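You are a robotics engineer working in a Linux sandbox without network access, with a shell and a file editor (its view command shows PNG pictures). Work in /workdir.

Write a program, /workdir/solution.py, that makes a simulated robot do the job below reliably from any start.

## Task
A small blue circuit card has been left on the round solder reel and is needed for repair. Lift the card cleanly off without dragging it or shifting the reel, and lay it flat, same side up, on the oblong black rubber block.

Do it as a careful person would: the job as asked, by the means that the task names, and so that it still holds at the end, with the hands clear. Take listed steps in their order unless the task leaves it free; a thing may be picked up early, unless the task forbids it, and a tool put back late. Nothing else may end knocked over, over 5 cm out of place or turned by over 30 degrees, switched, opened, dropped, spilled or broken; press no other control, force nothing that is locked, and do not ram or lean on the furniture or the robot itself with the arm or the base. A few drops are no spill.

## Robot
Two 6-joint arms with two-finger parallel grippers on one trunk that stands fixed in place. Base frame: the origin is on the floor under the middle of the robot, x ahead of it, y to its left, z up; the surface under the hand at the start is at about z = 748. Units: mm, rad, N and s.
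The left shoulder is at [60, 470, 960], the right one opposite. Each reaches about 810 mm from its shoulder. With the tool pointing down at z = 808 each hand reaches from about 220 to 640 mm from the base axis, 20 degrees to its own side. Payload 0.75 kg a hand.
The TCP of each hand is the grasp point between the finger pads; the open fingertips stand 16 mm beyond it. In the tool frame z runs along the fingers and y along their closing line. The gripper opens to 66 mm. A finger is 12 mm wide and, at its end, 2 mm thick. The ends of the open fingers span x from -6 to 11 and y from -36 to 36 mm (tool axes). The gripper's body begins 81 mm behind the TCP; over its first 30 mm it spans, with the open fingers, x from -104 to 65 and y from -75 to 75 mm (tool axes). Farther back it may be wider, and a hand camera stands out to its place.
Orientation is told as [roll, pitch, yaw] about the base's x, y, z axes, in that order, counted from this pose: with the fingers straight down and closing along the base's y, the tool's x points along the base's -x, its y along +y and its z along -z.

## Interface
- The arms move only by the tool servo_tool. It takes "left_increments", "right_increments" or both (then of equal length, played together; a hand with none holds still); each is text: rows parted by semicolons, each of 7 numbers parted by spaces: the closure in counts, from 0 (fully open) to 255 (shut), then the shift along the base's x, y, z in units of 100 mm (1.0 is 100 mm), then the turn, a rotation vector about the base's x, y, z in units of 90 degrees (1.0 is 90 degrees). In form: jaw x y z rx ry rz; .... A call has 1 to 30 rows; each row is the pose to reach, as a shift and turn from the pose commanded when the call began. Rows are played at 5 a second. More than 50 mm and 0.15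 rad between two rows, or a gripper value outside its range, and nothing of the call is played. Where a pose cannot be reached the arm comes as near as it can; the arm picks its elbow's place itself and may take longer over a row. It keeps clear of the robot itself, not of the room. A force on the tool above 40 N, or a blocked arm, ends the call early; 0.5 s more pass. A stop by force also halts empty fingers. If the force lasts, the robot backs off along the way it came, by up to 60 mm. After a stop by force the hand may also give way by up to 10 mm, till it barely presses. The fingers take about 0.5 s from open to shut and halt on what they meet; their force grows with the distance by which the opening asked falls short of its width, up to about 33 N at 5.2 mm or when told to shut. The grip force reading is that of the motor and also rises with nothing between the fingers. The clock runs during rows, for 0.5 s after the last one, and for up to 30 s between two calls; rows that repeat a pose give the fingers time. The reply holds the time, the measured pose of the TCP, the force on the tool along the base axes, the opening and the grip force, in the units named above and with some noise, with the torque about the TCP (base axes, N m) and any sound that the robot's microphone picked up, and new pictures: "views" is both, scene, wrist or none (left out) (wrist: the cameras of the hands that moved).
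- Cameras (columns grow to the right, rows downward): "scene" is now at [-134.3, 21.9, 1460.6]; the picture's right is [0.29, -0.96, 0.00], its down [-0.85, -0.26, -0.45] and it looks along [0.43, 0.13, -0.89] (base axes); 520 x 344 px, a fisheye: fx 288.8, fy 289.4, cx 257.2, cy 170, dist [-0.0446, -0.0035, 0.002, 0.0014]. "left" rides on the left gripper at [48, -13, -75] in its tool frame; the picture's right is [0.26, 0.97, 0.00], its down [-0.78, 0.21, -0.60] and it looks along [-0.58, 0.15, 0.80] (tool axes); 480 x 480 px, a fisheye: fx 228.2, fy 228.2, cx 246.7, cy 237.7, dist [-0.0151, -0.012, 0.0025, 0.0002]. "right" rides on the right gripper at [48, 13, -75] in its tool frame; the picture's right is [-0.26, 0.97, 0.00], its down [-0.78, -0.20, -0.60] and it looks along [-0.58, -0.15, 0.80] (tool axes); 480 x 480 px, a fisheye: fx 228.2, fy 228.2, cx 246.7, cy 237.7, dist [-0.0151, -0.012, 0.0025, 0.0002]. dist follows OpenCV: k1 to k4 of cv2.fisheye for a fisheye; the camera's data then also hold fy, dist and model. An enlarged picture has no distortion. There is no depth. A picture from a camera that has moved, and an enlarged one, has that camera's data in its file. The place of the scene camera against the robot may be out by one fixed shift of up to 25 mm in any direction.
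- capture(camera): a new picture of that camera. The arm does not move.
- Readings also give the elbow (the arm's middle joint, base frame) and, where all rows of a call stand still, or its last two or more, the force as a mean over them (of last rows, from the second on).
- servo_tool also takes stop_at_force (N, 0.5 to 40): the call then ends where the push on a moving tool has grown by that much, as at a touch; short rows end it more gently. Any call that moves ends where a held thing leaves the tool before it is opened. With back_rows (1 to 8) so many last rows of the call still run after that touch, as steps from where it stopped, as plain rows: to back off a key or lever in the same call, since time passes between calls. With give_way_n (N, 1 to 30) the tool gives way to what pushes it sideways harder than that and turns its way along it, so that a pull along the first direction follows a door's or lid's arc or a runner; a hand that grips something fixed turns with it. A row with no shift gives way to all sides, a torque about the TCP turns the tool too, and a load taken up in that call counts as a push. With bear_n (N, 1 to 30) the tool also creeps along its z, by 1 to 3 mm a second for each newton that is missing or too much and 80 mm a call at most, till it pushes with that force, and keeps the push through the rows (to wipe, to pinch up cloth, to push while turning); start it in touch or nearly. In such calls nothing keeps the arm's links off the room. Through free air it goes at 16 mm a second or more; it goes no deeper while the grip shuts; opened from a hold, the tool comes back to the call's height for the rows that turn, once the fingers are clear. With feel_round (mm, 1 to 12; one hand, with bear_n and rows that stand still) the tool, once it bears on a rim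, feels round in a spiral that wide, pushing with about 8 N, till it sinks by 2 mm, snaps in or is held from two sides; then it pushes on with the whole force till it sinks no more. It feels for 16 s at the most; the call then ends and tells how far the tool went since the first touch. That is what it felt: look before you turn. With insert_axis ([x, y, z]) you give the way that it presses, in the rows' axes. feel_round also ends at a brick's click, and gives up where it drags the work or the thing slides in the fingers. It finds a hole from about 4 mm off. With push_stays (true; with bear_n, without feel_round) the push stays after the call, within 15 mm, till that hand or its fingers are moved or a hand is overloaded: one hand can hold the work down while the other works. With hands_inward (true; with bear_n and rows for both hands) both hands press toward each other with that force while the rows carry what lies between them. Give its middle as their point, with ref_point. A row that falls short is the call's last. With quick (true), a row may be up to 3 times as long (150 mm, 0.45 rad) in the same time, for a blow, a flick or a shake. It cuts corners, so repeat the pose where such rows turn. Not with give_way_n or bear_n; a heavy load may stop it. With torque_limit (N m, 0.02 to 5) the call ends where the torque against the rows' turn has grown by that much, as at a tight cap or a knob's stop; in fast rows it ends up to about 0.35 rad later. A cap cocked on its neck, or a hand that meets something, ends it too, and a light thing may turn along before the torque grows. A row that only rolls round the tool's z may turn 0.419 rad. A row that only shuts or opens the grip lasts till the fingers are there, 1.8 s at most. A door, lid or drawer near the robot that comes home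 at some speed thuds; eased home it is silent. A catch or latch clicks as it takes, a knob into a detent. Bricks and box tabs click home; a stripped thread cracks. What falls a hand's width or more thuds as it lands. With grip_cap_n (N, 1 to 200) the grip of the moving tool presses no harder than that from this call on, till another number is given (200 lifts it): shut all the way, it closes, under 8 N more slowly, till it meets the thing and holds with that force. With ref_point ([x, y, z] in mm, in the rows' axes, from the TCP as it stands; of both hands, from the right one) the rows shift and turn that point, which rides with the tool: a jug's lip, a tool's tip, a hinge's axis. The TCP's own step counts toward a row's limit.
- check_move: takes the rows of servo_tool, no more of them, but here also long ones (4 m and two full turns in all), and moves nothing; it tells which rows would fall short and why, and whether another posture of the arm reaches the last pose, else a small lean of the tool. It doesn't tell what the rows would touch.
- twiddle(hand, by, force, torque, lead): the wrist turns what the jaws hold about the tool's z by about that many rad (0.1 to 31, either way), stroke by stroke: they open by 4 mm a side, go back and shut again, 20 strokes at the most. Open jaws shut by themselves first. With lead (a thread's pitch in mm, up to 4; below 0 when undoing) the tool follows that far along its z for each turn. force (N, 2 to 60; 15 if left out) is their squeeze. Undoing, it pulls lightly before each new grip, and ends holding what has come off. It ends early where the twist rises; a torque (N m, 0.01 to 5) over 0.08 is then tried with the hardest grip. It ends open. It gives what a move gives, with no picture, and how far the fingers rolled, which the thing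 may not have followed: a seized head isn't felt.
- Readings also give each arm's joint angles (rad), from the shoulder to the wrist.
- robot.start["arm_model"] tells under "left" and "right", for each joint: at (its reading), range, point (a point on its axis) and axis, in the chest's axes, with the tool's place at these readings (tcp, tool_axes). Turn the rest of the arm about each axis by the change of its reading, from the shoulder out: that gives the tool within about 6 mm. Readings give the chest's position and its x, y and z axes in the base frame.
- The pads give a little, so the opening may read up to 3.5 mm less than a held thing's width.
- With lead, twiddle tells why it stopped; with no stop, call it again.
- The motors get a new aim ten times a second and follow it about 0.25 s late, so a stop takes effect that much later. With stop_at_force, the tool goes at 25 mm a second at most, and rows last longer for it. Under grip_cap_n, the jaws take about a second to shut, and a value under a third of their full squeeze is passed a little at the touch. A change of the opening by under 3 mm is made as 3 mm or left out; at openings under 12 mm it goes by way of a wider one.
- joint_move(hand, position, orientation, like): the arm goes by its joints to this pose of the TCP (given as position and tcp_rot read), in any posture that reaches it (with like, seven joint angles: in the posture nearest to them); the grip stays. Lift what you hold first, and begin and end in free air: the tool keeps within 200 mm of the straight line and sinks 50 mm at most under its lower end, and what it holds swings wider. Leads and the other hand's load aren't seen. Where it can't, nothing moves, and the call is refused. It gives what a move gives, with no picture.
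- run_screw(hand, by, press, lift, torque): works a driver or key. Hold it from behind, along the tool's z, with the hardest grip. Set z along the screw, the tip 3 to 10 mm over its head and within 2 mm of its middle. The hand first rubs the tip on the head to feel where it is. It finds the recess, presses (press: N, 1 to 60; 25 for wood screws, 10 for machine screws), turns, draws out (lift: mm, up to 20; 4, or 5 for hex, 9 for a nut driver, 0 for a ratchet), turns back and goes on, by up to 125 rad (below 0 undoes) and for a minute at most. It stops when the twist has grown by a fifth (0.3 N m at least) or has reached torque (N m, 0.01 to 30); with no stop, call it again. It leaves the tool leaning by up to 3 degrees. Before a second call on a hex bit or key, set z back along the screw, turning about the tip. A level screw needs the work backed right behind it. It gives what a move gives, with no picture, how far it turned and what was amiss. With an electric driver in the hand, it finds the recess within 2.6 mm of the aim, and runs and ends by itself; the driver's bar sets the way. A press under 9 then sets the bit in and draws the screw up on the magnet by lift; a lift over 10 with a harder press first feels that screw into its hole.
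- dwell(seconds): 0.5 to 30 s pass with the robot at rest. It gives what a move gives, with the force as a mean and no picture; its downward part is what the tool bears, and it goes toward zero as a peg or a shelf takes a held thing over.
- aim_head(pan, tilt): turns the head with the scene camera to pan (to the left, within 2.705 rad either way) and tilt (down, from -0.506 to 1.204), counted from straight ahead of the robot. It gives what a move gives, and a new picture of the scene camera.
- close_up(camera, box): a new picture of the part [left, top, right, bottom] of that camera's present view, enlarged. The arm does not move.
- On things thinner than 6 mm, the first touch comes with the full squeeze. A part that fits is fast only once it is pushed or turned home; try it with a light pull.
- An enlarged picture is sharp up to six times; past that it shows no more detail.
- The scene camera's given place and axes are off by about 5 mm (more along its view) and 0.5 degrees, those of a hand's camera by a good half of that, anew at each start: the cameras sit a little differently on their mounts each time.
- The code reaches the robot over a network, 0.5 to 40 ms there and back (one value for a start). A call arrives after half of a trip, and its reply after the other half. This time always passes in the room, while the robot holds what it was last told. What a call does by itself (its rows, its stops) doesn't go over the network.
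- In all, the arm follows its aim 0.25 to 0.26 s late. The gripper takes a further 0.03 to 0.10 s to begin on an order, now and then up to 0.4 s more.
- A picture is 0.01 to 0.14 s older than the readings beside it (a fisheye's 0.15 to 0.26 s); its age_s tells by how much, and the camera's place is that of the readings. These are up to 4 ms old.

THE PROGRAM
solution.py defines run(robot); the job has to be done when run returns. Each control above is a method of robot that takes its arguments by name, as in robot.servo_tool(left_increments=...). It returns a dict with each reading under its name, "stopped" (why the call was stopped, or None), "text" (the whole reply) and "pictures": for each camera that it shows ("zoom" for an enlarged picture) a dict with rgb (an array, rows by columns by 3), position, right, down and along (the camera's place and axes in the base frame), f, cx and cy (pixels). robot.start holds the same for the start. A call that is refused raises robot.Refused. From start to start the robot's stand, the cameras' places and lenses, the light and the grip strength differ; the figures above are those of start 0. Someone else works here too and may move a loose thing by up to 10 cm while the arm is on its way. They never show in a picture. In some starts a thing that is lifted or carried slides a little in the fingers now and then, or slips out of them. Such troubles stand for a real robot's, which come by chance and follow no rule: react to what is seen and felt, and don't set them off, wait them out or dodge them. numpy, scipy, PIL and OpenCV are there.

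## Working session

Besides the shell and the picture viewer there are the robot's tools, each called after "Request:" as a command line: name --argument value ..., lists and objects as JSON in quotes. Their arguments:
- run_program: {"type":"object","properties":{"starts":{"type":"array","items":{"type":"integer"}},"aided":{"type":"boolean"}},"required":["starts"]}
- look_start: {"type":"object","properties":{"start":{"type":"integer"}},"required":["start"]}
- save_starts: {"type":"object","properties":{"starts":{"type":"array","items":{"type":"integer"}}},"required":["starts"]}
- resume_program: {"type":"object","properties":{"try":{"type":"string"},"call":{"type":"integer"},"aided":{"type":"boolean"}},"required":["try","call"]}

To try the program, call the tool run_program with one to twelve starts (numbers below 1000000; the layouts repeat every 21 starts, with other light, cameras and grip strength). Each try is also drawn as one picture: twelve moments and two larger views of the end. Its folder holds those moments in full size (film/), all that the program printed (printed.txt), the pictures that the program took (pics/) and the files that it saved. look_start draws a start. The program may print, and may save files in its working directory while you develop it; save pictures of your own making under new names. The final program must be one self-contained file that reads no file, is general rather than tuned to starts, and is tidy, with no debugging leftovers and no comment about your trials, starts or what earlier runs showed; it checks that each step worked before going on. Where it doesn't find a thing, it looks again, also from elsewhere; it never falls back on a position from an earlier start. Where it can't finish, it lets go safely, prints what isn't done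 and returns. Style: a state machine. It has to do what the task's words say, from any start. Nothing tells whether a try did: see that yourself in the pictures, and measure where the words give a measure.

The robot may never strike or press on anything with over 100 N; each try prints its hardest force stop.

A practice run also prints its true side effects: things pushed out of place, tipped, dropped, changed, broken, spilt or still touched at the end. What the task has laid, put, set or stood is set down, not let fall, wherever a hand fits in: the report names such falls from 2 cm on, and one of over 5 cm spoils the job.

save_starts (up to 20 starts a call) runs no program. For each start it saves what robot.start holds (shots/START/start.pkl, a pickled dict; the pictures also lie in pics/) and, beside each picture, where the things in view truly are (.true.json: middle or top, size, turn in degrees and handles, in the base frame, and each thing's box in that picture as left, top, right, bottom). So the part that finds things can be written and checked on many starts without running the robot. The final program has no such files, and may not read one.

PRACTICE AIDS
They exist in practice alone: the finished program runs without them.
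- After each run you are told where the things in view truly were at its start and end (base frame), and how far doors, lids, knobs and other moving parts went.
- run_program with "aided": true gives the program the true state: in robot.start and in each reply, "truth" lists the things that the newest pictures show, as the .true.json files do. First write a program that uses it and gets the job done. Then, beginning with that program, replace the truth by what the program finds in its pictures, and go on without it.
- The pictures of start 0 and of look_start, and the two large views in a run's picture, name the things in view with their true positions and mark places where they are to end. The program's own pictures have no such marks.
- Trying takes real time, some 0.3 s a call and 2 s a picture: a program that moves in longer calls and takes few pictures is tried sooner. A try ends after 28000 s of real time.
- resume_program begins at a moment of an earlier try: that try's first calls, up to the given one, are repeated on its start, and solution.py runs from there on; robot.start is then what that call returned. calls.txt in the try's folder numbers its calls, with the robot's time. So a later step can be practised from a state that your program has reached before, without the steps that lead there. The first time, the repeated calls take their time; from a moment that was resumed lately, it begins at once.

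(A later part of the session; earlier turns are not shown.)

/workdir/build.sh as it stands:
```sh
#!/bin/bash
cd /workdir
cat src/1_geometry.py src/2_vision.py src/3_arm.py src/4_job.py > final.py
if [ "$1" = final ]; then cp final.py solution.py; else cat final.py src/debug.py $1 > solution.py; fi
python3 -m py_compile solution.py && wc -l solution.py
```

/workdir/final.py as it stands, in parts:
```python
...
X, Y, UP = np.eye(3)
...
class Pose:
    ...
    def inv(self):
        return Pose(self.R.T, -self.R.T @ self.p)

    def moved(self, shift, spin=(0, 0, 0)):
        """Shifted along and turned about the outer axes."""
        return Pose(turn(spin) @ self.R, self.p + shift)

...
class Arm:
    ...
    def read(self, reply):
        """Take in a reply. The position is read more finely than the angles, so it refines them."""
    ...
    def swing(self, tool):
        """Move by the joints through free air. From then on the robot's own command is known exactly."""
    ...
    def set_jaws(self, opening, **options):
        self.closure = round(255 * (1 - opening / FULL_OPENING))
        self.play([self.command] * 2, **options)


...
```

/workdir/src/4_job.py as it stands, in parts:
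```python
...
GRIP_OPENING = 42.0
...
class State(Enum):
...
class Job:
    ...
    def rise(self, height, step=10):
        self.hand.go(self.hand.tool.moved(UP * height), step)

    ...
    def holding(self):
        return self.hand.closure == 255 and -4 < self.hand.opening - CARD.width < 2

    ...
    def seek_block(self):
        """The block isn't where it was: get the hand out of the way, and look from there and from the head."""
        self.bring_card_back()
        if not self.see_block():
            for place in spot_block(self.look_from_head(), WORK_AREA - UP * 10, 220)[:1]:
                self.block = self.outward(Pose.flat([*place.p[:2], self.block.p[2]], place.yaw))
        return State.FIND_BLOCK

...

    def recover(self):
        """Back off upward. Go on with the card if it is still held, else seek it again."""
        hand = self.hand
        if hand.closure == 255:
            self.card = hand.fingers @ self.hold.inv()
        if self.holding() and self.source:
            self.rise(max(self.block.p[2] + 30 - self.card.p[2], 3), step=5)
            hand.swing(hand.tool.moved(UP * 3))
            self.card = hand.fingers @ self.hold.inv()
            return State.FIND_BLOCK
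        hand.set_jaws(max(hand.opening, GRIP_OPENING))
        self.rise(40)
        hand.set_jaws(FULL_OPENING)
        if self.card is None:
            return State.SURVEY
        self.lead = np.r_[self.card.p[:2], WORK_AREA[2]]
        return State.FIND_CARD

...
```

Request:
run_program --starts '[3,4,5,6,8]'

```text
start 3: the program ran to its end; ended at 77 s after 57 calls; force stops 0; side effects: none; picture: runs/024_start3/film.png
truly, at the start (base frame, mm): blue spare phone board middle [480.0, -16.0, 788.0], turned -92.0 degrees; black hard rubber block middle [385.0, 75.0, 766.0], turned -80.0 degrees; solder reel middle [487.0, -24.0, 775.0], turned -90.0 degrees; zoom knob middle [395.0, 265.0, 947.0], turned to 60.0 degrees (shut 0.0, open 240.0); microscope head middle [426.0, 260.0, 939.0], slid to -0.3 (shut -20.0, open 30.0); ring lamp dial middle [378.0, 267.0, 866.0], turned to 0.0 degrees (shut 0.0, open 180.0); hot-air gun middle [428.0, 139.0, 789.0], turned -61.0 degrees; focus knob middle [565.0, 241.0, 863.0], turned to -3.2 degrees (shut -200.0, open 300.0); steel tweezers leaf middle [373.0, -45.0, 767.0], turned to -0.0 degrees (shut 0.0, open 4.0); lid middle [426.0, 327.0, 787.0], turned -90.0 degrees; steel tweezers middle [380.0, -36.0, 767.0], turned 77.0 degrees; white coded backlight module middle [409.0, 298.0, 761.0], turned -98.0 degrees; red silicone mat middle [450.0, 52.0, 761.0], turned -90.0 degrees; small phone display middle [394.0, -128.0, 761.0], turned -136.0 degrees; phone board middle [421.0, 14.0, 764.0], turned -89.0 degrees; narrow charging board middle [405.0, -76.0, 762.0], turned -171.0 degrees
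truly, at the end (base frame, mm): blue spare phone board middle [383.0, 75.0, 772.0], turned -80.0 degrees; black hard rubber block middle [385.0, 75.0, 766.0], turned -80.0 degrees; solder reel middle [487.0, -24.0, 775.0], turned -90.0 degrees; hot-air gun middle [429.0, 138.0, 789.0], turned -61.0 degrees; burnt charging port middle [408.0, 24.0, 765.0], turned -89.0 degrees; phone board middle [421.0, 14.0, 764.0], turned -89.0 degrees; red silicone mat middle [450.0, 52.0, 761.0], turned -90.0 degrees; steel tweezers leaf middle [373.0, -45.0, 767.0], turned to -0.0 degrees (shut 0.0, open 4.0); microscope head middle [426.0, 260.0, 939.0], slid to -0.3 (shut -20.0, open 30.0); zoom knob middle [395.0, 265.0, 947.0], turned to 60.0 degrees (shut 0.0, open 240.0); steel tweezers middle [380.0, -36.0, 767.0], turned 77.0 degrees; ring lamp dial middle [378.0, 267.0, 866.0], turned to 0.0 degrees (shut 0.0, open 180.0); small shield can middle [435.0, -66.0, 761.0], turned -90.0 degrees; narrow charging board middle [405.0, -76.0, 762.0], turned -171.0 degrees; scrap microphone board middle [451.0, -78.0, 763.0], turned -162.0 degrees; cream paper strip middle [421.0, -104.0, 760.0], its own corners [[408.0, -99.0, 760.0], [408.0, -109.0, 760.0], [434.0, -109.0, 760.0], [434.0, -99.0, 760.0]], 100% lying open
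truly, parts that move: zoom knob turns from 0 (shut) to 240 (open) degrees: 60 at the start, 60 to 60 on the way, 60 at the end; microscope head slides from -20 (shut) to 30 (open) mm: -0.3 at the start, -0.3 to -0.3 on the way, -0.3 at the end; ring lamp dial turns from 0 (shut) to 180 (open) degrees: 0 at the start, 0 to 0 on the way, 0 at the end; focus knob turns from -200 (shut) to 300 (open) degrees: -3.2 at the start, -3.2 to -3.2 on the way, -3.2 at the end; steel tweezers leaf turns from 0 (shut) to 4 (open) degrees: -0 at the start, -0 to -0 on the way, -0 at the end; syringe plunger slides from 0 (shut) to 45 (open) mm: 0 at the start, 0 to 0 on the way, 0 at the end
fooled 93
The card lies flat on the block.

start 4: the program ran to its end; ended at 100 s after 76 calls; force stops 0; side effects: none; picture: runs/024_start4/film.png
truly, at the start (base frame, mm): blue spare phone board middle [429.0, 34.0, 788.0], turned -92.0 degrees; black hard rubber block middle [335.0, 125.0, 766.0], turned -80.0 degrees; solder reel middle [437.0, 26.0, 775.0], turned -90.0 degrees; microscope head middle [375.0, 310.0, 939.0], slid to -0.3 (shut -20.0, open 30.0); zoom knob middle [345.0, 315.0, 947.0], turned to 60.0 degrees (shut 0.0, open 240.0); ring lamp dial middle [328.0, 317.0, 866.0], turned to 0.0 degrees (shut 0.0, open 180.0); syringe plunger middle [400.0, -98.0, 780.0], slid to 0.0 (shut 0.0, open 45.0); gold screwdriver middle [373.0, -89.0, 767.0], turned -9.0 degrees; small phone display middle [344.0, -78.0, 761.0], turned -136.0 degrees; narrow charging board middle [355.0, -26.0, 762.0], turned -171.0 degrees; steel tweezers middle [330.0, 14.0, 767.0], turned 77.0 degrees; cream paper strip middle [371.0, -54.0, 760.0], its own corners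 [[358.0, -49.0, 760.0], [358.0, -59.0, 760.0], [384.0, -59.0, 760.0], [384.0, -49.0, 760.0]], 100% lying open; steel tweezers leaf middle [323.0, 5.0, 767.0], turned to -0.0 degrees (shut 0.0, open 4.0); grey rubber boot middle [362.0, -107.0, 762.0], turned -115.0 degrees; scrap microphone board middle [401.0, -28.0, 763.0], turned -162.0 degrees; small shield can middle [385.0, -15.0, 761.0], turned -90.0 degrees
truly, at the end (base frame, mm): blue spare phone board middle [336.0, 127.0, 772.0], turned -81.0 degrees; black hard rubber block middle [335.0, 125.0, 766.0], turned -81.0 degrees; solder reel middle [436.0, 27.0, 775.0], turned -90.0 degrees; hot-air gun middle [379.0, 188.0, 789.0], turned -61.0 degrees; burnt charging port middle [358.0, 74.0, 765.0], turned -89.0 degrees; phone board middle [371.0, 64.0, 764.0], turned -89.0 degrees; red silicone mat middle [400.0, 102.0, 761.0], turned -90.0 degrees; steel tweezers leaf middle [323.0, 5.0, 767.0], turned to -0.0 degrees (shut 0.0, open 4.0); steel tweezers middle [330.0, 14.0, 767.0], turned 77.0 degrees; microscope head middle [375.0, 310.0, 939.0], slid to -0.3 (shut -20.0, open 30.0); zoom knob middle [345.0, 315.0, 947.0], turned to 60.0 degrees (shut 0.0, open 240.0); ring lamp dial middle [328.0, 317.0, 866.0], turned to 0.0 degrees (shut 0.0, open 180.0); small shield can middle [385.0, -15.0, 761.0], turned -90.0 degrees; narrow charging board middle [355.0, -26.0, 762.0], turned -171.0 degrees; scrap microphone board middle [401.0, -28.0, 763.0], turned -162.0 degrees; cream paper strip middle [371.0, -54.0, 760.0], its own corners [[358.0, -49.0, 760.0], [358.0, -59.0, 760.0], [384.0, -59.0, 760.0], [384.0, -49.0, 760.0]], 100% lying open
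truly, parts that move: microscope head slides from -20 (shut) to 30 (open) mm: -0.3 at the start, -0.3 to -0.3 on the way, -0.3 at the end; zoom knob turns from 0 (shut) to 240 (open) degrees: 60 at the start, 60 to 60 on the way, 60 at the end; ring lamp dial turns from 0 (shut) to 180 (open) degrees: 0 at the start, 0 to 0 on the way, 0 at the end; syringe plunger slides from 0 (shut) to 45 (open) mm: 0 at the start, 0 to 0 on the way, 0 at the end; steel tweezers leaf turns from 0 (shut) to 4 (open) degrees: -0 at the start, -0 to -0 on the way, -0 at the end; focus knob turns from -200 (shut) to 300 (open) degrees: -3.2 at the start, -3.2 to -3.2 on the way, -3.2 at the end
fooled 291
FIND_BLOCK was halted: something holds the arm up
FIND_BLOCK was halted: something holds the arm up
FIND_BLOCK was halted: something holds the arm up
FIND_BLOCK was halted: something holds the arm up
FIND_BLOCK was halted: something holds the arm up
The card lies flat on the block.

start 5: the program ran to its end; ended at 72 s after 57 calls; force stops 0; side effects: none; picture: runs/024_start5/film.png
truly, at the start (base frame, mm): blue spare phone board middle [430.0, -16.0, 788.0], turned -92.0 degrees; black hard rubber block middle [335.0, 75.0, 766.0], turned -80.0 degrees; solder reel middle [437.0, -24.0, 775.0], turned -90.0 degrees; zoom knob middle [345.0, 265.0, 947.0], turned to 60.0 degrees (shut 0.0, open 240.0); microscope head middle [376.0, 260.0, 939.0], slid to -0.3 (shut -20.0, open 30.0); ring lamp dial middle [328.0, 267.0, 866.0], turned to 0.0 degrees (shut 0.0, open 180.0); focus knob middle [515.0, 241.0, 863.0], turned to -3.2 degrees (shut -200.0, open 300.0); hot-air gun middle [378.0, 139.0, 789.0], turned -61.0 degrees; microscope middle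 [425.0, 349.0, 895.0], turned -98.0 degrees; lid middle [376.0, 327.0, 787.0], turned -90.0 degrees; green tip cleaner tin middle [376.0, 327.0, 781.0], turned -90.0 degrees; white coded backlight module middle [359.0, 298.0, 761.0], turned -98.0 degrees; red test probe middle [322.0, 373.0, 779.0], turned -111.0 degrees; white cable offcut middle [286.0, 373.0, 778.0]; steel tweezers leaf middle [323.0, -45.0, 767.0], turned to -0.0 degrees (shut 0.0, open 4.0); steel tweezers middle [330.0, -36.0, 767.0], turned 77.0 degrees
truly, at the end (base frame, mm): blue spare phone board middle [335.0, 75.0, 772.0], turned -80.0 degrees; black hard rubber block middle [335.0, 75.0, 766.0], turned -80.0 degrees; solder reel middle [437.0, -24.0, 775.0], turned -90.0 degrees; hot-air gun middle [379.0, 138.0, 789.0], turned -61.0 degrees; burnt charging port middle [358.0, 24.0, 765.0], turned -89.0 degrees; red silicone mat middle [400.0, 52.0, 761.0], turned -90.0 degrees; phone board middle [371.0, 14.0, 764.0], turned -89.0 degrees; zoom knob middle [345.0, 265.0, 947.0], turned to 60.0 degrees (shut 0.0, open 240.0); microscope head middle [376.0, 260.0, 939.0], slid to -0.3 (shut -20.0, open 30.0); steel tweezers leaf middle [323.0, -45.0, 767.0], turned to -0.0 degrees (shut 0.0, open 4.0); steel tweezers middle [330.0, -36.0, 767.0], turned 77.0 degrees; small shield can middle [385.0, -65.0, 761.0], turned -90.0 degrees; narrow charging board middle [355.0, -76.0, 762.0], turned -171.0 degrees; scrap microphone board middle [401.0, -78.0, 763.0], turned -162.0 degrees; cream paper strip middle [371.0, -104.0, 760.0], its own corners [[358.0, -99.0, 760.0], [358.0, -109.0, 760.0], [384.0, -109.0, 760.0], [384.0, -99.0, 760.0]], 100% lying open; focus knob middle [515.0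, 241.0, 863.0], turned to -3.2 degrees (shut -200.0, open 300.0)
truly, parts that move: zoom knob turns from 0 (shut) to 240 (open) degrees: 60 at the start, 60 to 60 on the way, 60 at the end; microscope head slides from -20 (shut) to 30 (open) mm: -0.3 at the start, -0.3 to -0.3 on the way, -0.3 at the end; ring lamp dial turns from 0 (shut) to 180 (open) degrees: 0 at the start, 0 to 0 on the way, 0 at the end; focus knob turns from -200 (shut) to 300 (open) degrees: -3.2 at the start, -3.2 to -3.2 on the way, -3.2 at the end; steel tweezers leaf turns from 0 (shut) to 4 (open) degrees: -0 at the start, -0 to -0 on the way, -0 at the end; syringe plunger slides from 0 (shut) to 45 (open) mm: 0 at the start, 0 to 0 on the way, 0 at the end
fooled 122
The card lies flat on the block.

start 6: the program ran to its end; ended at 129 s after 88 calls; force stops 0; side effects: none; picture: runs/024_start6/film.png
truly, at the start (base frame, mm): blue spare phone board middle [480.0, -16.0, 788.0], turned -92.0 degrees; black hard rubber block middle [385.0, 75.0, 766.0], turned -80.0 degrees; solder reel middle [487.0, -24.0, 775.0], turned -90.0 degrees; zoom knob middle [395.0, 265.0, 947.0], turned to 60.0 degrees (shut 0.0, open 240.0); microscope head middle [426.0, 260.0, 939.0], slid to -0.3 (shut -20.0, open 30.0); ring lamp dial middle [378.0, 267.0, 866.0], turned to 0.0 degrees (shut 0.0, open 180.0); hot-air gun middle [428.0, 139.0, 789.0], turned -61.0 degrees; red silicone mat middle [450.0, 52.0, 761.0], turned -90.0 degrees; phone board middle [421.0, 14.0, 764.0], turned -89.0 degrees; focus knob middle [565.0, 241.0, 863.0], turned to -3.2 degrees (shut -200.0, open 300.0); steel tweezers leaf middle [373.0, -45.0, 767.0], turned to -0.0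 degrees (shut 0.0, open 4.0); steel tweezers middle [380.0, -36.0, 767.0], turned 77.0 degrees; white coded backlight module middle [409.0, 298.0, 761.0], turned -98.0 degrees; lid middle [426.0, 327.0, 787.0], turned -90.0 degrees; green tip cleaner tin middle [426.0, 327.0, 781.0], turned -90.0 degrees; small phone display middle [394.0, -128.0, 761.0], turned -136.0 degrees
truly, at the end (base frame, mm): blue spare phone board middle [479.0, -14.0, 788.0], turned -92.0 degrees; black hard rubber block middle [385.0, 75.0, 766.0], turned -80.0 degrees; solder reel middle [487.0, -24.0, 775.0], turned -90.0 degrees; phone board middle [421.0, 14.0, 764.0], turned -89.0 degrees; red silicone mat middle [450.0, 52.0, 761.0], turned -90.0 degrees; burnt charging port middle [408.0, 24.0, 765.0], turned -89.0 degrees; small shield can middle [435.0, -66.0, 761.0], turned -90.0 degrees; stubby blue screwdriver middle [565.0, -30.0, 764.0], turned 37.0 degrees; scrap microphone board middle [451.0, -78.0, 763.0], turned -162.0 degrees; green wiping cloth middle [475.0, -94.0, 764.0], its own corners [[436.0, -66.0, 762.0], [437.0, -124.0, 763.0], [511.0, -120.0, 768.0], [514.0, -68.0, 768.0]], 93% lying open; blue side cutters middle [557.0, -82.0, 771.0], turned -90.0 degrees; clear tape roll middle [585.0, 32.0, 768.0], turned 28.0 degrees; steel tweezers middle [380.0, -36.0, 767.0], turned 77.0 degrees; thin black cable offcut middle [597.0, 10.0, 773.0]; teal cleaning toothbrush middle [572.0, -57.0, 768.0], turned -148.0 degrees; narrow charging board middle [405.0, -76.0, 762.0], turned -171.0 degrees
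truly, parts that move: zoom knob turns from 0 (shut) to 240 (open) degrees: 60 at the start, 60 to 60 on the way, 60 at the end; microscope head slides from -20 (shut) to 30 (open) mm: -0.3 at the start, -0.3 to -0.3 on the way, -0.3 at the end; ring lamp dial turns from 0 (shut) to 180 (open) degrees: 0 at the start, 0 to 0 on the way, 0 at the end; focus knob turns from -200 (shut) to 300 (open) degrees: -3.2 at the start, -3.2 to -3.2 on the way, -3.2 at the end; steel tweezers leaf turns from 0 (shut) to 4 (open) degrees: -0 at the start, -0 to -0 on the way, -0 at the end; syringe plunger slides from 0 (shut) to 45 (open) mm: 0 at the start, 0 to 0 on the way, 0 at the end
fooled 230
blind
blind
blind
blind
blind
blind
blind
blind
blind
blind
blind
blind
blind
blind
blind
blind
blind
blind
blind
blind
blind
Not done: the card was not seen to lie flat on the rubber block.

start 8: the program ran to its end; ended at 77 s after 63 calls; force stops 0; side effects: none; picture: runs/024_start8/film.png
truly, at the start (base frame, mm): blue spare phone board middle [430.0, -16.0, 788.0], turned -92.0 degrees; black hard rubber block middle [335.0, 75.0, 766.0], turned -80.0 degrees; solder reel middle [437.0, -24.0, 775.0], turned -90.0 degrees; zoom knob middle [345.0, 265.0, 947.0], turned to 60.0 degrees (shut 0.0, open 240.0); microscope head middle [376.0, 260.0, 939.0], slid to -0.3 (shut -20.0, open 30.0); syringe plunger middle [400.0, -148.0, 780.0], slid to 0.0 (shut 0.0, open 45.0); ring lamp dial middle [328.0, 267.0, 866.0], turned to 0.0 degrees (shut 0.0, open 180.0); gold screwdriver middle [373.0, -139.0, 767.0], turned -9.0 degrees; small phone display middle [344.0, -128.0, 761.0], turned -136.0 degrees; grey rubber boot middle [362.0, -157.0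, 762.0], turned -115.0 degrees; cream paper strip middle [371.0, -104.0, 760.0], its own corners [[358.0, -99.0, 760.0], [358.0, -109.0, 760.0], [384.0, -109.0, 760.0], [384.0, -99.0, 760.0]], 100% lying open; narrow charging board middle [355.0, -76.0, 762.0], turned -171.0 degrees; steel tweezers middle [330.0, -36.0, 767.0], turned 77.0 degrees; steel tweezers leaf middle [323.0, -45.0, 767.0], turned to -0.0 degrees (shut 0.0, open 4.0); paper scrap middle [399.0, -128.0, 760.0], its own corners [[383.0, -117.0, 760.0], [381.0, -134.0, 760.0], [415.0, -138.0, 760.0], [417.0, -121.0, 760.0]], 100% lying open; scrap microphone board middle [401.0, -78.0, 763.0], turned -162.0 degrees
truly, at the end (base frame, mm): blue spare phone board middle [335.0, 78.0, 772.0], turned -80.0 degrees; black hard rubber block middle [335.0, 75.0, 766.0], turned -80.0 degrees; solder reel middle [436.0, -24.0, 775.0], turned -90.0 degrees; hot-air gun middle [379.0, 138.0, 789.0], turned -61.0 degrees; burnt charging port middle [358.0, 24.0, 765.0], turned -89.0 degrees; red silicone mat middle [400.0, 52.0, 761.0], turned -90.0 degrees; phone board middle [371.0, 14.0, 764.0], turned -89.0 degrees; microscope head middle [376.0, 260.0, 939.0], slid to -0.3 (shut -20.0, open 30.0); zoom knob middle [345.0, 265.0, 947.0], turned to 60.0 degrees (shut 0.0, open 240.0); ring lamp dial middle [328.0, 267.0, 866.0], turned to 0.0 degrees (shut 0.0, open 180.0); steel tweezers leaf middle [323.0, -45.0, 767.0], turned to -0.0 degrees (shut 0.0, open 4.0); steel tweezers middle [330.0, -36.0, 767.0], turned 77.0 degrees; small shield can middle [385.0, -65.0, 761.0], turned -90.0 degrees; narrow charging board middle [355.0, -76.0, 762.0], turned -171.0 degrees; scrap microphone board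 middle [401.0, -78.0, 763.0], turned -162.0 degrees; focus knob middle [515.0, 241.0, 863.0], turned to -3.2 degrees (shut -200.0, open 300.0)
truly, parts that move: zoom knob turns from 0 (shut) to 240 (open) degrees: 60 at the start, 60 to 60 on the way, 60 at the end; microscope head slides from -20 (shut) to 30 (open) mm: -0.3 at the start, -0.3 to -0.3 on the way, -0.3 at the end; syringe plunger slides from 0 (shut) to 45 (open) mm: 0 at the start, 0 to 0 on the way, 0 at the end; ring lamp dial turns from 0 (shut) to 180 (open) degrees: 0 at the start, 0 to 0 on the way, 0 at the end; steel tweezers leaf turns from 0 (shut) to 4 (open) degrees: -0 at the start, -0 to -0 on the way, -0 at the end; focus knob turns from -200 (shut) to 300 (open) degrees: -3.2 at the start, -3.2 to -3.2 on the way, -3.2 at the end
fooled 320
The card lies flat on the block.
```

```bash
cd /workdir && python3 - <<'EOF'
p='src/4_job.py'
s=open(p).read()
old=s[s.index("    def recover(self):"):s.index("        hand.set_jaws(max(hand.opening, GRIP_OPENING))\n        self.rise(40)")]
print(old)
new='''    def recover(self):
        """Back off upward. Go on with the card if it is still held, else seek it again."""
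        hand = self.hand
        if hand.closure == 255:
            self.card = hand.fingers @ self.hold.inv()
        if self.holding() and self.source:
            self.rise(max(self.block.p[2] + 30 - self.card.p[2], 3), step=5)
            hand.swing(hand.tool.moved(UP * 3))
            self.card = hand.fingers @ self.hold.inv()
            return State.SEEK_BLOCK
'''
s=s.replace(old,new)
s=s.replace('''"""The block isn't where it was: get the hand out of the way, and look from there and from the head."""''','''"""Go back the way the card came, and seek the block from there, failing that from the head."""''')
open(p,'w').write(s)
EOF
./build.sh
```

```text
    def recover(self):
        """Back off upward. Go on with the card if it is still held, else seek it again."""
        hand = self.hand
        if hand.closure == 255:
            self.card = hand.fingers @ self.hold.inv()
        if self.holding() and self.source:
            self.rise(max(self.block.p[2] + 30 - self.card.p[2], 3), step=5)
            hand.swing(hand.tool.moved(UP * 3))
            self.card = hand.fingers @ self.hold.inv()
            return State.FIND_BLOCK

1194 solution.py
```

Request:
run_program --starts '[60,61,62,63,64,65,66,67,68,69,70,71]'

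```text
start 60: the program ran to its end; ended at 61 s after 51 calls; force stops 0; side effects: none; picture: runs/025_start60/film.png
truly, at the start (base frame, mm): blue spare phone board middle [430.0, -16.0, 788.0], turned -92.0 degrees; black hard rubber block middle [335.0, 75.0, 766.0], turned -80.0 degrees; solder reel middle [437.0, -24.0, 775.0], turned -90.0 degrees; zoom knob middle [345.0, 265.0, 947.0], turned to 60.0 degrees (shut 0.0, open 240.0); microscope head middle [375.0, 260.0, 939.0], slid to -0.3 (shut -20.0, open 30.0); syringe plunger middle [400.0, -148.0, 780.0], slid to 0.0 (shut 0.0, open 45.0); gold screwdriver middle [373.0, -139.0, 767.0], turned -9.0 degrees; flux syringe middle [469.0, -153.0, 776.0], turned 175.0 degrees; grey rubber boot middle [362.0, -157.0, 762.0], turned -115.0 degrees; paper scrap middle [399.0, -128.0, 760.0], its own corners [[383.0, -117.0, 760.0], [381.0, -134.0, 760.0], [415.0, -138.0, 760.0], [417.0, -121.0, 760.0]], 100% lying open; small phone display middle [344.0, -128.0, 761.0], turned -136.0 degrees; black speaker box middle [441.0, -145.0, 764.0], turned -90.0 degrees; cream paper strip middle [371.0, -104.0, 760.0], its own corners [[358.0, -99.0, 760.0], [358.0, -109.0, 760.0], [384.0, -109.0, 760.0], [384.0, -99.0, 760.0]], 100% lying open; focus knob middle [515.0, 241.0, 863.0], turned to -3.2 degrees (shut -200.0, open 300.0); green wiping cloth middle [425.0, -94.0, 764.0], its own corners [[386.0, -66.0, 762.0], [387.0, -124.0, 763.0], [461.0, -120.0, 768.0], [464.0, -68.0, 768.0]], 93% lying open; scrap microphone board middle [401.0, -78.0, 763.0], turned -162.0 degrees
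truly, at the end (base frame, mm): blue spare phone board middle [336.0, 73.0, 772.0], turned -80.0 degrees; black hard rubber block middle [335.0, 75.0, 766.0], turned -80.0 degrees; solder reel middle [437.0, -24.0, 775.0], turned -90.0 degrees; hot-air gun middle [379.0, 138.0, 789.0], turned -61.0 degrees; burnt charging port middle [358.0, 24.0, 765.0], turned -89.0 degrees; red silicone mat middle [400.0, 52.0, 761.0], turned -90.0 degrees; phone board middle [371.0, 14.0, 764.0], turned -89.0 degrees; microscope head middle [375.0, 260.0, 939.0], slid to -0.3 (shut -20.0, open 30.0); zoom knob middle [345.0, 265.0, 947.0], turned to 60.0 degrees (shut 0.0, open 240.0); ring lamp dial middle [328.0, 267.0, 866.0], turned to 0.0 degrees (shut 0.0, open 180.0); steel tweezers leaf middle [323.0, -45.0, 767.0], turned to -0.0 degrees (shut 0.0, open 4.0); steel tweezers middle [330.0, -36.0, 767.0], turned 77.0 degrees; small shield can middle [385.0, -65.0, 761.0], turned -90.0 degrees; narrow charging board middle [355.0, -76.0, 762.0], turned -171.0 degrees; scrap microphone board middle [401.0, -78.0, 763.0], turned -162.0 degrees; focus knob middle [515.0, 241.0, 863.0], turned to -3.2 degrees (shut -200.0, open 300.0)
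truly, parts that move: zoom knob turns from 0 (shut) to 240 (open) degrees: 60 at the start, 60 to 60 on the way, 60 at the end; microscope head slides from -20 (shut) to 30 (open) mm: -0.3 at the start, -0.3 to -0.3 on the way, -0.3 at the end; syringe plunger slides from 0 (shut) to 45 (open) mm: 0 at the start, 0 to 0 on the way, 0 at the end; focus knob turns from -200 (shut) to 300 (open) degrees: -3.2 at the start, -3.2 to -3.2 on the way, -3.2 at the end; steel tweezers leaf turns from 0 (shut) to 4 (open) degrees: -0 at the start, -0 to -0 on the way, -0 at the end; ring lamp dial turns from 0 (shut) to 180 (open) degrees: 0 at the start, 0 to 0 on the way, 0 at the end
The card lies flat on the block.

start 61: the program ran to its end; ended at 65 s after 55 calls; force stops 0; side effects: none; picture: runs/025_start61/film.png
truly, at the start (base frame, mm): blue spare phone board middle [429.0, -16.0, 788.0], turned -92.0 degrees; black hard rubber block middle [335.0, 75.0, 766.0], turned -80.0 degrees; solder reel middle [437.0, -24.0, 775.0], turned -90.0 degrees; zoom knob middle [345.0, 265.0, 947.0], turned to 60.0 degrees (shut 0.0, open 240.0); microscope head middle [376.0, 260.0, 939.0], slid to -0.3 (shut -20.0, open 30.0); ring lamp dial middle [328.0, 267.0, 866.0], turned to 0.0 degrees (shut 0.0, open 180.0); syringe plunger middle [400.0, -148.0, 780.0], slid to 0.0 (shut 0.0, open 45.0); gold screwdriver middle [373.0, -139.0, 767.0], turned -9.0 degrees; steel tweezers middle [330.0, -36.0, 767.0], turned 77.0 degrees; small phone display middle [344.0, -128.0, 761.0], turned -136.0 degrees; steel tweezers leaf middle [323.0, -45.0, 767.0], turned to -0.0 degrees (shut 0.0, open 4.0); narrow charging board middle [355.0, -76.0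, 762.0], turned -171.0 degrees; cream paper strip middle [371.0, -104.0, 760.0], its own corners [[358.0, -99.0, 760.0], [358.0, -109.0, 760.0], [384.0, -109.0, 760.0], [384.0, -99.0, 760.0]], 100% lying open; grey rubber boot middle [362.0, -157.0, 762.0], turned -115.0 degrees; small shield can middle [385.0, -65.0, 761.0], turned -90.0 degrees; scrap microphone board middle [401.0, -78.0, 763.0], turned -162.0 degrees
truly, at the end (base frame, mm): blue spare phone board middle [335.0, 76.0, 772.0], turned -80.0 degrees; black hard rubber block middle [335.0, 75.0, 766.0], turned -80.0 degrees; solder reel middle [436.0, -23.0, 775.0], turned -90.0 degrees; hot-air gun middle [379.0, 138.0, 789.0], turned -61.0 degrees; burnt charging port middle [358.0, 24.0, 765.0], turned -89.0 degrees; phone board middle [371.0, 14.0, 764.0], turned -89.0 degrees; red silicone mat middle [400.0, 52.0, 761.0], turned -90.0 degrees; microscope head middle [376.0, 260.0, 939.0], slid to -0.3 (shut -20.0, open 30.0); zoom knob middle [345.0, 265.0, 947.0], turned to 60.0 degrees (shut 0.0, open 240.0); ring lamp dial middle [328.0, 267.0, 866.0], turned to 0.0 degrees (shut 0.0, open 180.0); steel tweezers leaf middle [323.0, -45.0, 767.0], turned to -0.0 degrees (shut 0.0, open 4.0); steel tweezers middle [330.0, -36.0, 767.0], turned 77.0 degrees; small shield can middle [385.0, -65.0, 761.0], turned -90.0 degrees; narrow charging board middle [355.0, -76.0, 762.0], turned -171.0 degrees; scrap microphone board middle [401.0, -78.0, 763.0], turned -162.0 degrees; cream paper strip middle [371.0, -104.0, 760.0], its own corners [[358.0, -99.0, 760.0], [358.0, -109.0, 760.0], [384.0, -109.0, 760.0], [384.0, -99.0, 760.0]], 100% lying open
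truly, parts that move: zoom knob turns from 0 (shut) to 240 (open) degrees: 60 at the start, 60 to 60 on the way, 60 at the end; microscope head slides from -20 (shut) to 30 (open) mm: -0.3 at the start, -0.3 to -0.3 on the way, -0.3 at the end; ring lamp dial turns from 0 (shut) to 180 (open) degrees: 0 at the start, 0 to 0 on the way, 0 at the end; syringe plunger slides from 0 (shut) to 45 (open) mm: 0 at the start, 0 to 0 on the way, 0 at the end; steel tweezers leaf turns from 0 (shut) to 4 (open) degrees: -0 at the start, -0 to -0 on the way, -0 at the end; focus knob turns from -200 (shut) to 300 (open) degrees: -3.2 at the start, -3.2 to -3.2 on the way, -3.2 at the end
The card lies flat on the block.

start 62: the program ran to its end; ended at 65 s after 53 calls; force stops 0; side effects: none; picture: runs/025_start62/film.png
truly, at the start (base frame, mm): blue spare phone board middle [430.0, -16.0, 788.0], turned -92.0 degrees; black hard rubber block middle [335.0, 75.0, 766.0], turned -80.0 degrees; solder reel middle [437.0, -24.0, 775.0], turned -90.0 degrees; zoom knob middle [345.0, 265.0, 947.0], turned to 60.0 degrees (shut 0.0, open 240.0); microscope head middle [375.0, 260.0, 939.0], slid to -0.3 (shut -20.0, open 30.0); ring lamp dial middle [328.0, 267.0, 866.0], turned to 0.0 degrees (shut 0.0, open 180.0); syringe plunger middle [400.0, -148.0, 780.0], slid to 0.0 (shut 0.0, open 45.0); gold screwdriver middle [373.0, -139.0, 767.0], turned -9.0 degrees; small phone display middle [344.0, -128.0, 761.0], turned -136.0 degrees; grey rubber boot middle [362.0, -157.0, 762.0], turned -115.0 degrees; cream paper strip middle [371.0, -104.0, 760.0], its own corners [[358.0, -99.0, 760.0], [358.0, -109.0, 760.0], [384.0, -109.0, 760.0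], [384.0, -99.0, 760.0]], 100% lying open; narrow charging board middle [355.0, -76.0, 762.0], turned -171.0 degrees; steel tweezers middle [330.0, -36.0, 767.0], turned 77.0 degrees; steel tweezers leaf middle [323.0, -45.0, 767.0], turned to -0.0 degrees (shut 0.0, open 4.0); paper scrap middle [399.0, -128.0, 760.0], its own corners [[383.0, -117.0, 760.0], [381.0, -134.0, 760.0], [415.0, -138.0, 760.0], [417.0, -121.0, 760.0]], 100% lying open; scrap microphone board middle [401.0, -78.0, 763.0], turned -162.0 degrees
truly, at the end (base frame, mm): blue spare phone board middle [335.0, 75.0, 772.0], turned -80.0 degrees; black hard rubber block middle [335.0, 75.0, 766.0], turned -80.0 degrees; solder reel middle [436.0, -23.0, 775.0], turned -90.0 degrees; hot-air gun middle [379.0, 138.0, 789.0], turned -61.0 degrees; burnt charging port middle [358.0, 24.0, 765.0], turned -89.0 degrees; red silicone mat middle [400.0, 52.0, 761.0], turned -90.0 degrees; phone board middle [371.0, 14.0, 764.0], turned -89.0 degrees; microscope head middle [375.0, 260.0, 939.0], slid to -0.3 (shut -20.0, open 30.0); zoom knob middle [345.0, 265.0, 947.0], turned to 60.0 degrees (shut 0.0, open 240.0); ring lamp dial middle [328.0, 267.0, 866.0], turned to 0.0 degrees (shut 0.0, open 180.0); steel tweezers leaf middle [323.0, -45.0, 767.0], turned to -0.0 degrees (shut 0.0, open 4.0); steel tweezers middle [330.0, -36.0, 767.0], turned 77.0 degrees; small shield can middle [385.0, -65.0, 761.0], turned -90.0 degrees; narrow charging board middle [355.0, -76.0, 762.0], turned -171.0 degrees; scrap microphone board middle [401.0, -78.0, 763.0], turned -162.0 degrees; focus knob middle [515.0, 241.0, 863.0], turned to -3.2 degrees (shut -200.0, open 300.0)
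truly, parts that move: zoom knob turns from 0 (shut) to 240 (open) degrees: 60 at the start, 60 to 60 on the way, 60 at the end; microscope head slides from -20 (shut) to 30 (open) mm: -0.3 at the start, -0.3 to -0.3 on the way, -0.3 at the end; ring lamp dial turns from 0 (shut) to 180 (open) degrees: 0 at the start, 0 to 0 on the way, 0 at the end; syringe plunger slides from 0 (shut) to 45 (open) mm: 0 at the start, 0 to 0 on the way, 0 at the end; steel tweezers leaf turns from 0 (shut) to 4 (open) degrees: -0 at the start, -0 to -0 on the way, -0 at the end; focus knob turns from -200 (shut) to 300 (open) degrees: -3.2 at the start, -3.2 to -3.2 on the way, -3.2 at the end
The card lies flat on the block.

start 63: the program ran to its end; ended at 58 s after 47 calls; force stops 0; side effects: none; picture: runs/025_start63/film.png
truly, at the start (base frame, mm): blue spare phone board middle [480.0, -16.0, 788.0], turned -92.0 degrees; black hard rubber block middle [385.0, 75.0, 766.0], turned -80.0 degrees; solder reel middle [487.0, -24.0, 775.0], turned -90.0 degrees; zoom knob middle [395.0, 265.0, 947.0], turned to 60.0 degrees (shut 0.0, open 240.0); microscope head middle [426.0, 260.0, 939.0], slid to -0.3 (shut -20.0, open 30.0); ring lamp dial middle [378.0, 267.0, 866.0], turned to 0.0 degrees (shut 0.0, open 180.0); hot-air gun middle [428.0, 139.0, 789.0], turned -61.0 degrees; gold screwdriver middle [423.0, -139.0, 767.0], turned -9.0 degrees; syringe plunger middle [450.0, -148.0, 780.0], slid to 0.0 (shut 0.0, open 45.0); small phone display middle [394.0, -128.0, 761.0], turned -136.0 degrees; steel tweezers leaf middle [373.0, -45.0, 767.0], turned to -0.0 degrees (shut 0.0, open 4.0); steel tweezers middle [380.0, -36.0, 767.0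], turned 77.0 degrees; grey rubber boot middle [412.0, -158.0, 762.0], turned -115.0 degrees; narrow charging board middle [405.0, -76.0, 762.0], turned -171.0 degrees; cream paper strip middle [421.0, -104.0, 760.0], its own corners [[408.0, -99.0, 760.0], [408.0, -109.0, 760.0], [434.0, -109.0, 760.0], [434.0, -99.0, 760.0]], 100% lying open; paper scrap middle [449.0, -128.0, 760.0], its own corners [[433.0, -117.0, 760.0], [431.0, -134.0, 760.0], [465.0, -138.0, 760.0], [467.0, -121.0, 760.0]], 100% lying open
truly, at the end (base frame, mm): blue spare phone board middle [384.0, 76.0, 772.0], turned -80.0 degrees; black hard rubber block middle [385.0, 75.0, 766.0], turned -80.0 degrees; solder reel middle [487.0, -24.0, 775.0], turned -90.0 degrees; hot-air gun middle [429.0, 138.0, 789.0], turned -61.0 degrees; burnt charging port middle [408.0, 24.0, 765.0], turned -89.0 degrees; red silicone mat middle [450.0, 52.0, 761.0], turned -90.0 degrees; phone board middle [421.0, 14.0, 764.0], turned -89.0 degrees; microscope head middle [426.0, 260.0, 939.0], slid to -0.3 (shut -20.0, open 30.0); zoom knob middle [395.0, 265.0, 947.0], turned to 60.0 degrees (shut 0.0, open 240.0); ring lamp dial middle [378.0, 267.0, 866.0], turned to 0.0 degrees (shut 0.0, open 180.0); steel tweezers leaf middle [373.0, -45.0, 767.0], turned to -0.0 degrees (shut 0.0, open 4.0); steel tweezers middle [380.0, -36.0, 767.0], turned 77.0 degrees; small shield can middle [435.0, -66.0, 761.0], turned -90.0 degrees; narrow charging board middle [405.0, -76.0, 762.0], turned -171.0 degrees; scrap microphone board middle [451.0, -78.0, 763.0], turned -162.0 degrees; cream paper strip middle [421.0, -104.0, 760.0], its own corners [[408.0, -99.0, 760.0], [408.0, -109.0, 760.0], [434.0, -109.0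, 760.0], [434.0, -99.0, 760.0]], 100% lying open
truly, parts that move: zoom knob turns from 0 (shut) to 240 (open) degrees: 60 at the start, 60 to 60 on the way, 60 at the end; microscope head slides from -20 (shut) to 30 (open) mm: -0.3 at the start, -0.3 to -0.3 on the way, -0.3 at the end; ring lamp dial turns from 0 (shut) to 180 (open) degrees: 0 at the start, 0 to 0 on the way, 0 at the end; syringe plunger slides from 0 (shut) to 45 (open) mm: 0 at the start, 0 to 0 on the way, 0 at the end; steel tweezers leaf turns from 0 (shut) to 4 (open) degrees: -0 at the start, -0 to -0 on the way, -0 at the end
The card lies flat on the block.

start 64: the program ran to its end; ended at 180 s after 133 calls; force stops 0; side effects: none; picture: runs/025_start64/film.png
truly, at the start (base frame, mm): blue spare phone board middle [430.0, 34.0, 788.0], turned -92.0 degrees; black hard rubber block middle [335.0, 125.0, 766.0], turned -80.0 degrees; solder reel middle [437.0, 26.0, 775.0], turned -90.0 degrees; microscope head middle [376.0, 310.0, 939.0], slid to -0.3 (shut -20.0, open 30.0); zoom knob middle [345.0, 315.0, 947.0], turned to 60.0 degrees (shut 0.0, open 240.0); focus knob middle [515.0, 291.0, 863.0], turned to -3.2 degrees (shut -200.0, open 300.0); ring lamp dial middle [328.0, 317.0, 866.0], turned to 0.0 degrees (shut 0.0, open 180.0); microscope middle [425.0, 399.0, 895.0], turned -98.0 degrees; lid middle [376.0, 377.0, 787.0], turned -90.0 degrees; green tip cleaner tin middle [376.0, 377.0, 781.0], turned -90.0 degrees; spares box lid middle [605.0, 399.0, 838.0], turned to -0.0 degrees (shut 0.0, open 100.0); white coded backlight module middle [359.0, 348.0, 761.0], turned -98.0 degrees; red test probe middle [322.0, 423.0,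 779.0], turned -111.0 degrees; hot-air gun middle [378.0, 189.0, 789.0], turned -61.0 degrees; steel tweezers leaf middle [323.0, 5.0, 767.0], turned to -0.0 degrees (shut 0.0, open 4.0); steel tweezers middle [330.0, 14.0, 767.0], turned 77.0 degrees
truly, at the end (base frame, mm): blue spare phone board middle [432.0, 35.0, 788.0], turned -95.0 degrees; black hard rubber block middle [335.0, 125.0, 766.0], turned -80.0 degrees; solder reel middle [437.0, 26.0, 775.0], turned -90.0 degrees; red silicone mat middle [400.0, 102.0, 761.0], turned -90.0 degrees; phone board middle [371.0, 64.0, 764.0], turned -89.0 degrees; burnt charging port middle [358.0, 74.0, 765.0], turned -89.0 degrees; stubby blue screwdriver middle [515.0, 20.0, 764.0], turned 37.0 degrees; small shield can middle [385.0, -15.0, 761.0], turned -90.0 degrees; scrap microphone board middle [401.0, -28.0, 763.0], turned -162.0 degrees; green wiping cloth middle [425.0, -44.0, 764.0], its own corners [[386.0, -16.0, 762.0], [387.0, -74.0, 763.0], [461.0, -70.0, 768.0], [464.0, -18.0, 768.0]], 93% lying open; blue side cutters middle [507.0, -32.0, 771.0], turned -90.0 degrees; clear tape roll middle [535.0, 82.0, 768.0], turned 28.0 degrees; thin black cable offcut middle [547.0, 60.0, 773.0]; teal cleaning toothbrush middle [523.0, -7.0, 768.0], turned -148.0 degrees; steel tweezers middle [330.0, 14.0, 767.0], turned 77.0 degrees; narrow charging board middle [355.0, -26.0, 762.0], turned -171.0 degrees
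truly, parts that move: microscope head slides from -20 (shut) to 30 (open) mm: -0.3 at the start, -0.3 to -0.3 on the way, -0.3 at the end; zoom knob turns from 0 (shut) to 240 (open) degrees: 60 at the start, 60 to 60 on the way, 60 at the end; focus knob turns from -200 (shut) to 300 (open) degrees: -3.2 at the start, -3.2 to -3.2 on the way, -3.2 at the end; ring lamp dial turns from 0 (shut) to 180 (open) degrees: 0 at the start, 0 to 0 on the way, 0 at the end; spares box lid turns from 0 (shut) to 100 (open) degrees: -0 at the start, -0 to -0 on the way, -0 at the end; steel tweezers leaf turns from 0 (shut) to 4 (open) degrees: -0 at the start, -0 to -0 on the way, -0 at the end; syringe plunger slides from 0 (shut) to 45 (open) mm: 0 at the start, 0 to 0 on the way, 0 at the end
APPROACH was halted: the card is not where it was
LOWER was halted: the pose is out of reach
CARRY was halted: the pose is out of reach
CARRY was halted: the pose is out of reach
CARRY was halted: the pose is out of reach
CARRY was halted: the pose is out of reach
CARRY was halted: the pose is out of reach
CARRY was halted: the pose is out of reach
Not done: the card was not seen to lie flat on the rubber block.

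start 65: the program ran to its end; ended at 58 s after 47 calls; force stops 0; side effects: none; picture: runs/025_start65/film.png
truly, at the start (base frame, mm): blue spare phone board middle [430.0, -16.0, 788.0], turned -92.0 degrees; black hard rubber block middle [335.0, 75.0, 766.0], turned -80.0 degrees; solder reel middle [437.0, -24.0, 775.0], turned -90.0 degrees; zoom knob middle [345.0, 265.0, 947.0], turned to 60.0 degrees (shut 0.0, open 240.0); microscope head middle [375.0, 260.0, 939.0], slid to -0.3 (shut -20.0, open 30.0); ring lamp dial middle [328.0, 267.0, 866.0], turned to 0.0 degrees (shut 0.0, open 180.0); syringe plunger middle [400.0, -148.0, 780.0], slid to 0.0 (shut 0.0, open 45.0); gold screwdriver middle [373.0, -139.0, 767.0], turned -9.0 degrees; steel tweezers middle [330.0, -36.0, 767.0], turned 77.0 degrees; steel tweezers leaf middle [323.0, -45.0, 767.0], turned to -0.0 degrees (shut 0.0, open 4.0); narrow charging board middle [355.0, -76.0, 762.0], turned -171.0 degrees; small phone display middle [344.0, -128.0, 761.0], turned -136.0 degrees; cream paper strip middle [371.0, -104.0, 760.0], its own corners [[358.0, -99.0, 760.0], [358.0, -109.0, 760.0], [384.0, -109.0, 760.0], [384.0, -99.0, 760.0]], 100% lying open; scrap microphone board middle [401.0, -78.0, 763.0], turned -162.0 degrees; grey rubber boot middle [362.0, -157.0, 762.0], turned -115.0 degrees; paper scrap middle [399.0, -128.0, 760.0], its own corners [[383.0, -117.0, 760.0], [381.0, -134.0, 760.0], [415.0, -138.0, 760.0], [417.0, -121.0, 760.0]], 100% lying open
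truly, at the end (base frame, mm): blue spare phone board middle [335.0, 76.0, 772.0], turned -80.0 degrees; black hard rubber block middle [335.0, 75.0, 766.0], turned -80.0 degrees; solder reel middle [436.0, -23.0, 775.0], turned -90.0 degrees; hot-air gun middle [379.0, 138.0, 789.0], turned -61.0 degrees; burnt charging port middle [358.0, 24.0, 765.0], turned -89.0 degrees; red silicone mat middle [400.0, 52.0, 761.0], turned -90.0 degrees; phone board middle [371.0, 14.0, 764.0], turned -89.0 degrees; microscope head middle [375.0, 260.0, 939.0], slid to -0.3 (shut -20.0, open 30.0); zoom knob middle [345.0, 265.0, 947.0], turned to 60.0 degrees (shut 0.0, open 240.0); ring lamp dial middle [328.0, 267.0, 866.0], turned to 0.0 degrees (shut 0.0, open 180.0); steel tweezers leaf middle [323.0, -45.0, 767.0], turned to -0.0 degrees (shut 0.0, open 4.0); steel tweezers middle [330.0, -36.0, 767.0], turned 77.0 degrees; small shield can middle [385.0, -65.0, 761.0], turned -90.0 degrees; narrow charging board middle [355.0, -76.0, 762.0], turned -171.0 degrees; scrap microphone board middle [401.0, -78.0, 763.0], turned -162.0 degrees; cream paper strip middle [371.0, -104.0, 760.0], its own corners [[358.0, -99.0, 760.0], [358.0, -109.0, 760.0], [384.0, -109.0, 760.0], [384.0, -99.0, 760.0]], 100% lying open
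truly, parts that move: zoom knob turns from 0 (shut) to 240 (open) degrees: 60 at the start, 60 to 60 on the way, 60 at the end; microscope head slides from -20 (shut) to 30 (open) mm: -0.3 at the start, -0.3 to -0.3 on the way, -0.3 at the end; ring lamp dial turns from 0 (shut) to 180 (open) degrees: 0 at the start, 0 to 0 on the way, 0 at the end; syringe plunger slides from 0 (shut) to 45 (open) mm: 0 at the start, 0 to 0 on the way, 0 at the end; steel tweezers leaf turns from 0 (shut) to 4 (open) degrees: -0 at the start, -0 to -0 on the way, -0 at the end; focus knob turns from -200 (shut) to 300 (open) degrees: -3.2 at the start, -3.2 to -3.2 on the way, -3.2 at the end
The card lies flat on the block.

start 66: the program ran to its end; ended at 60 s after 47 calls; force stops 0; side effects: none; picture: runs/025_start66/film.png
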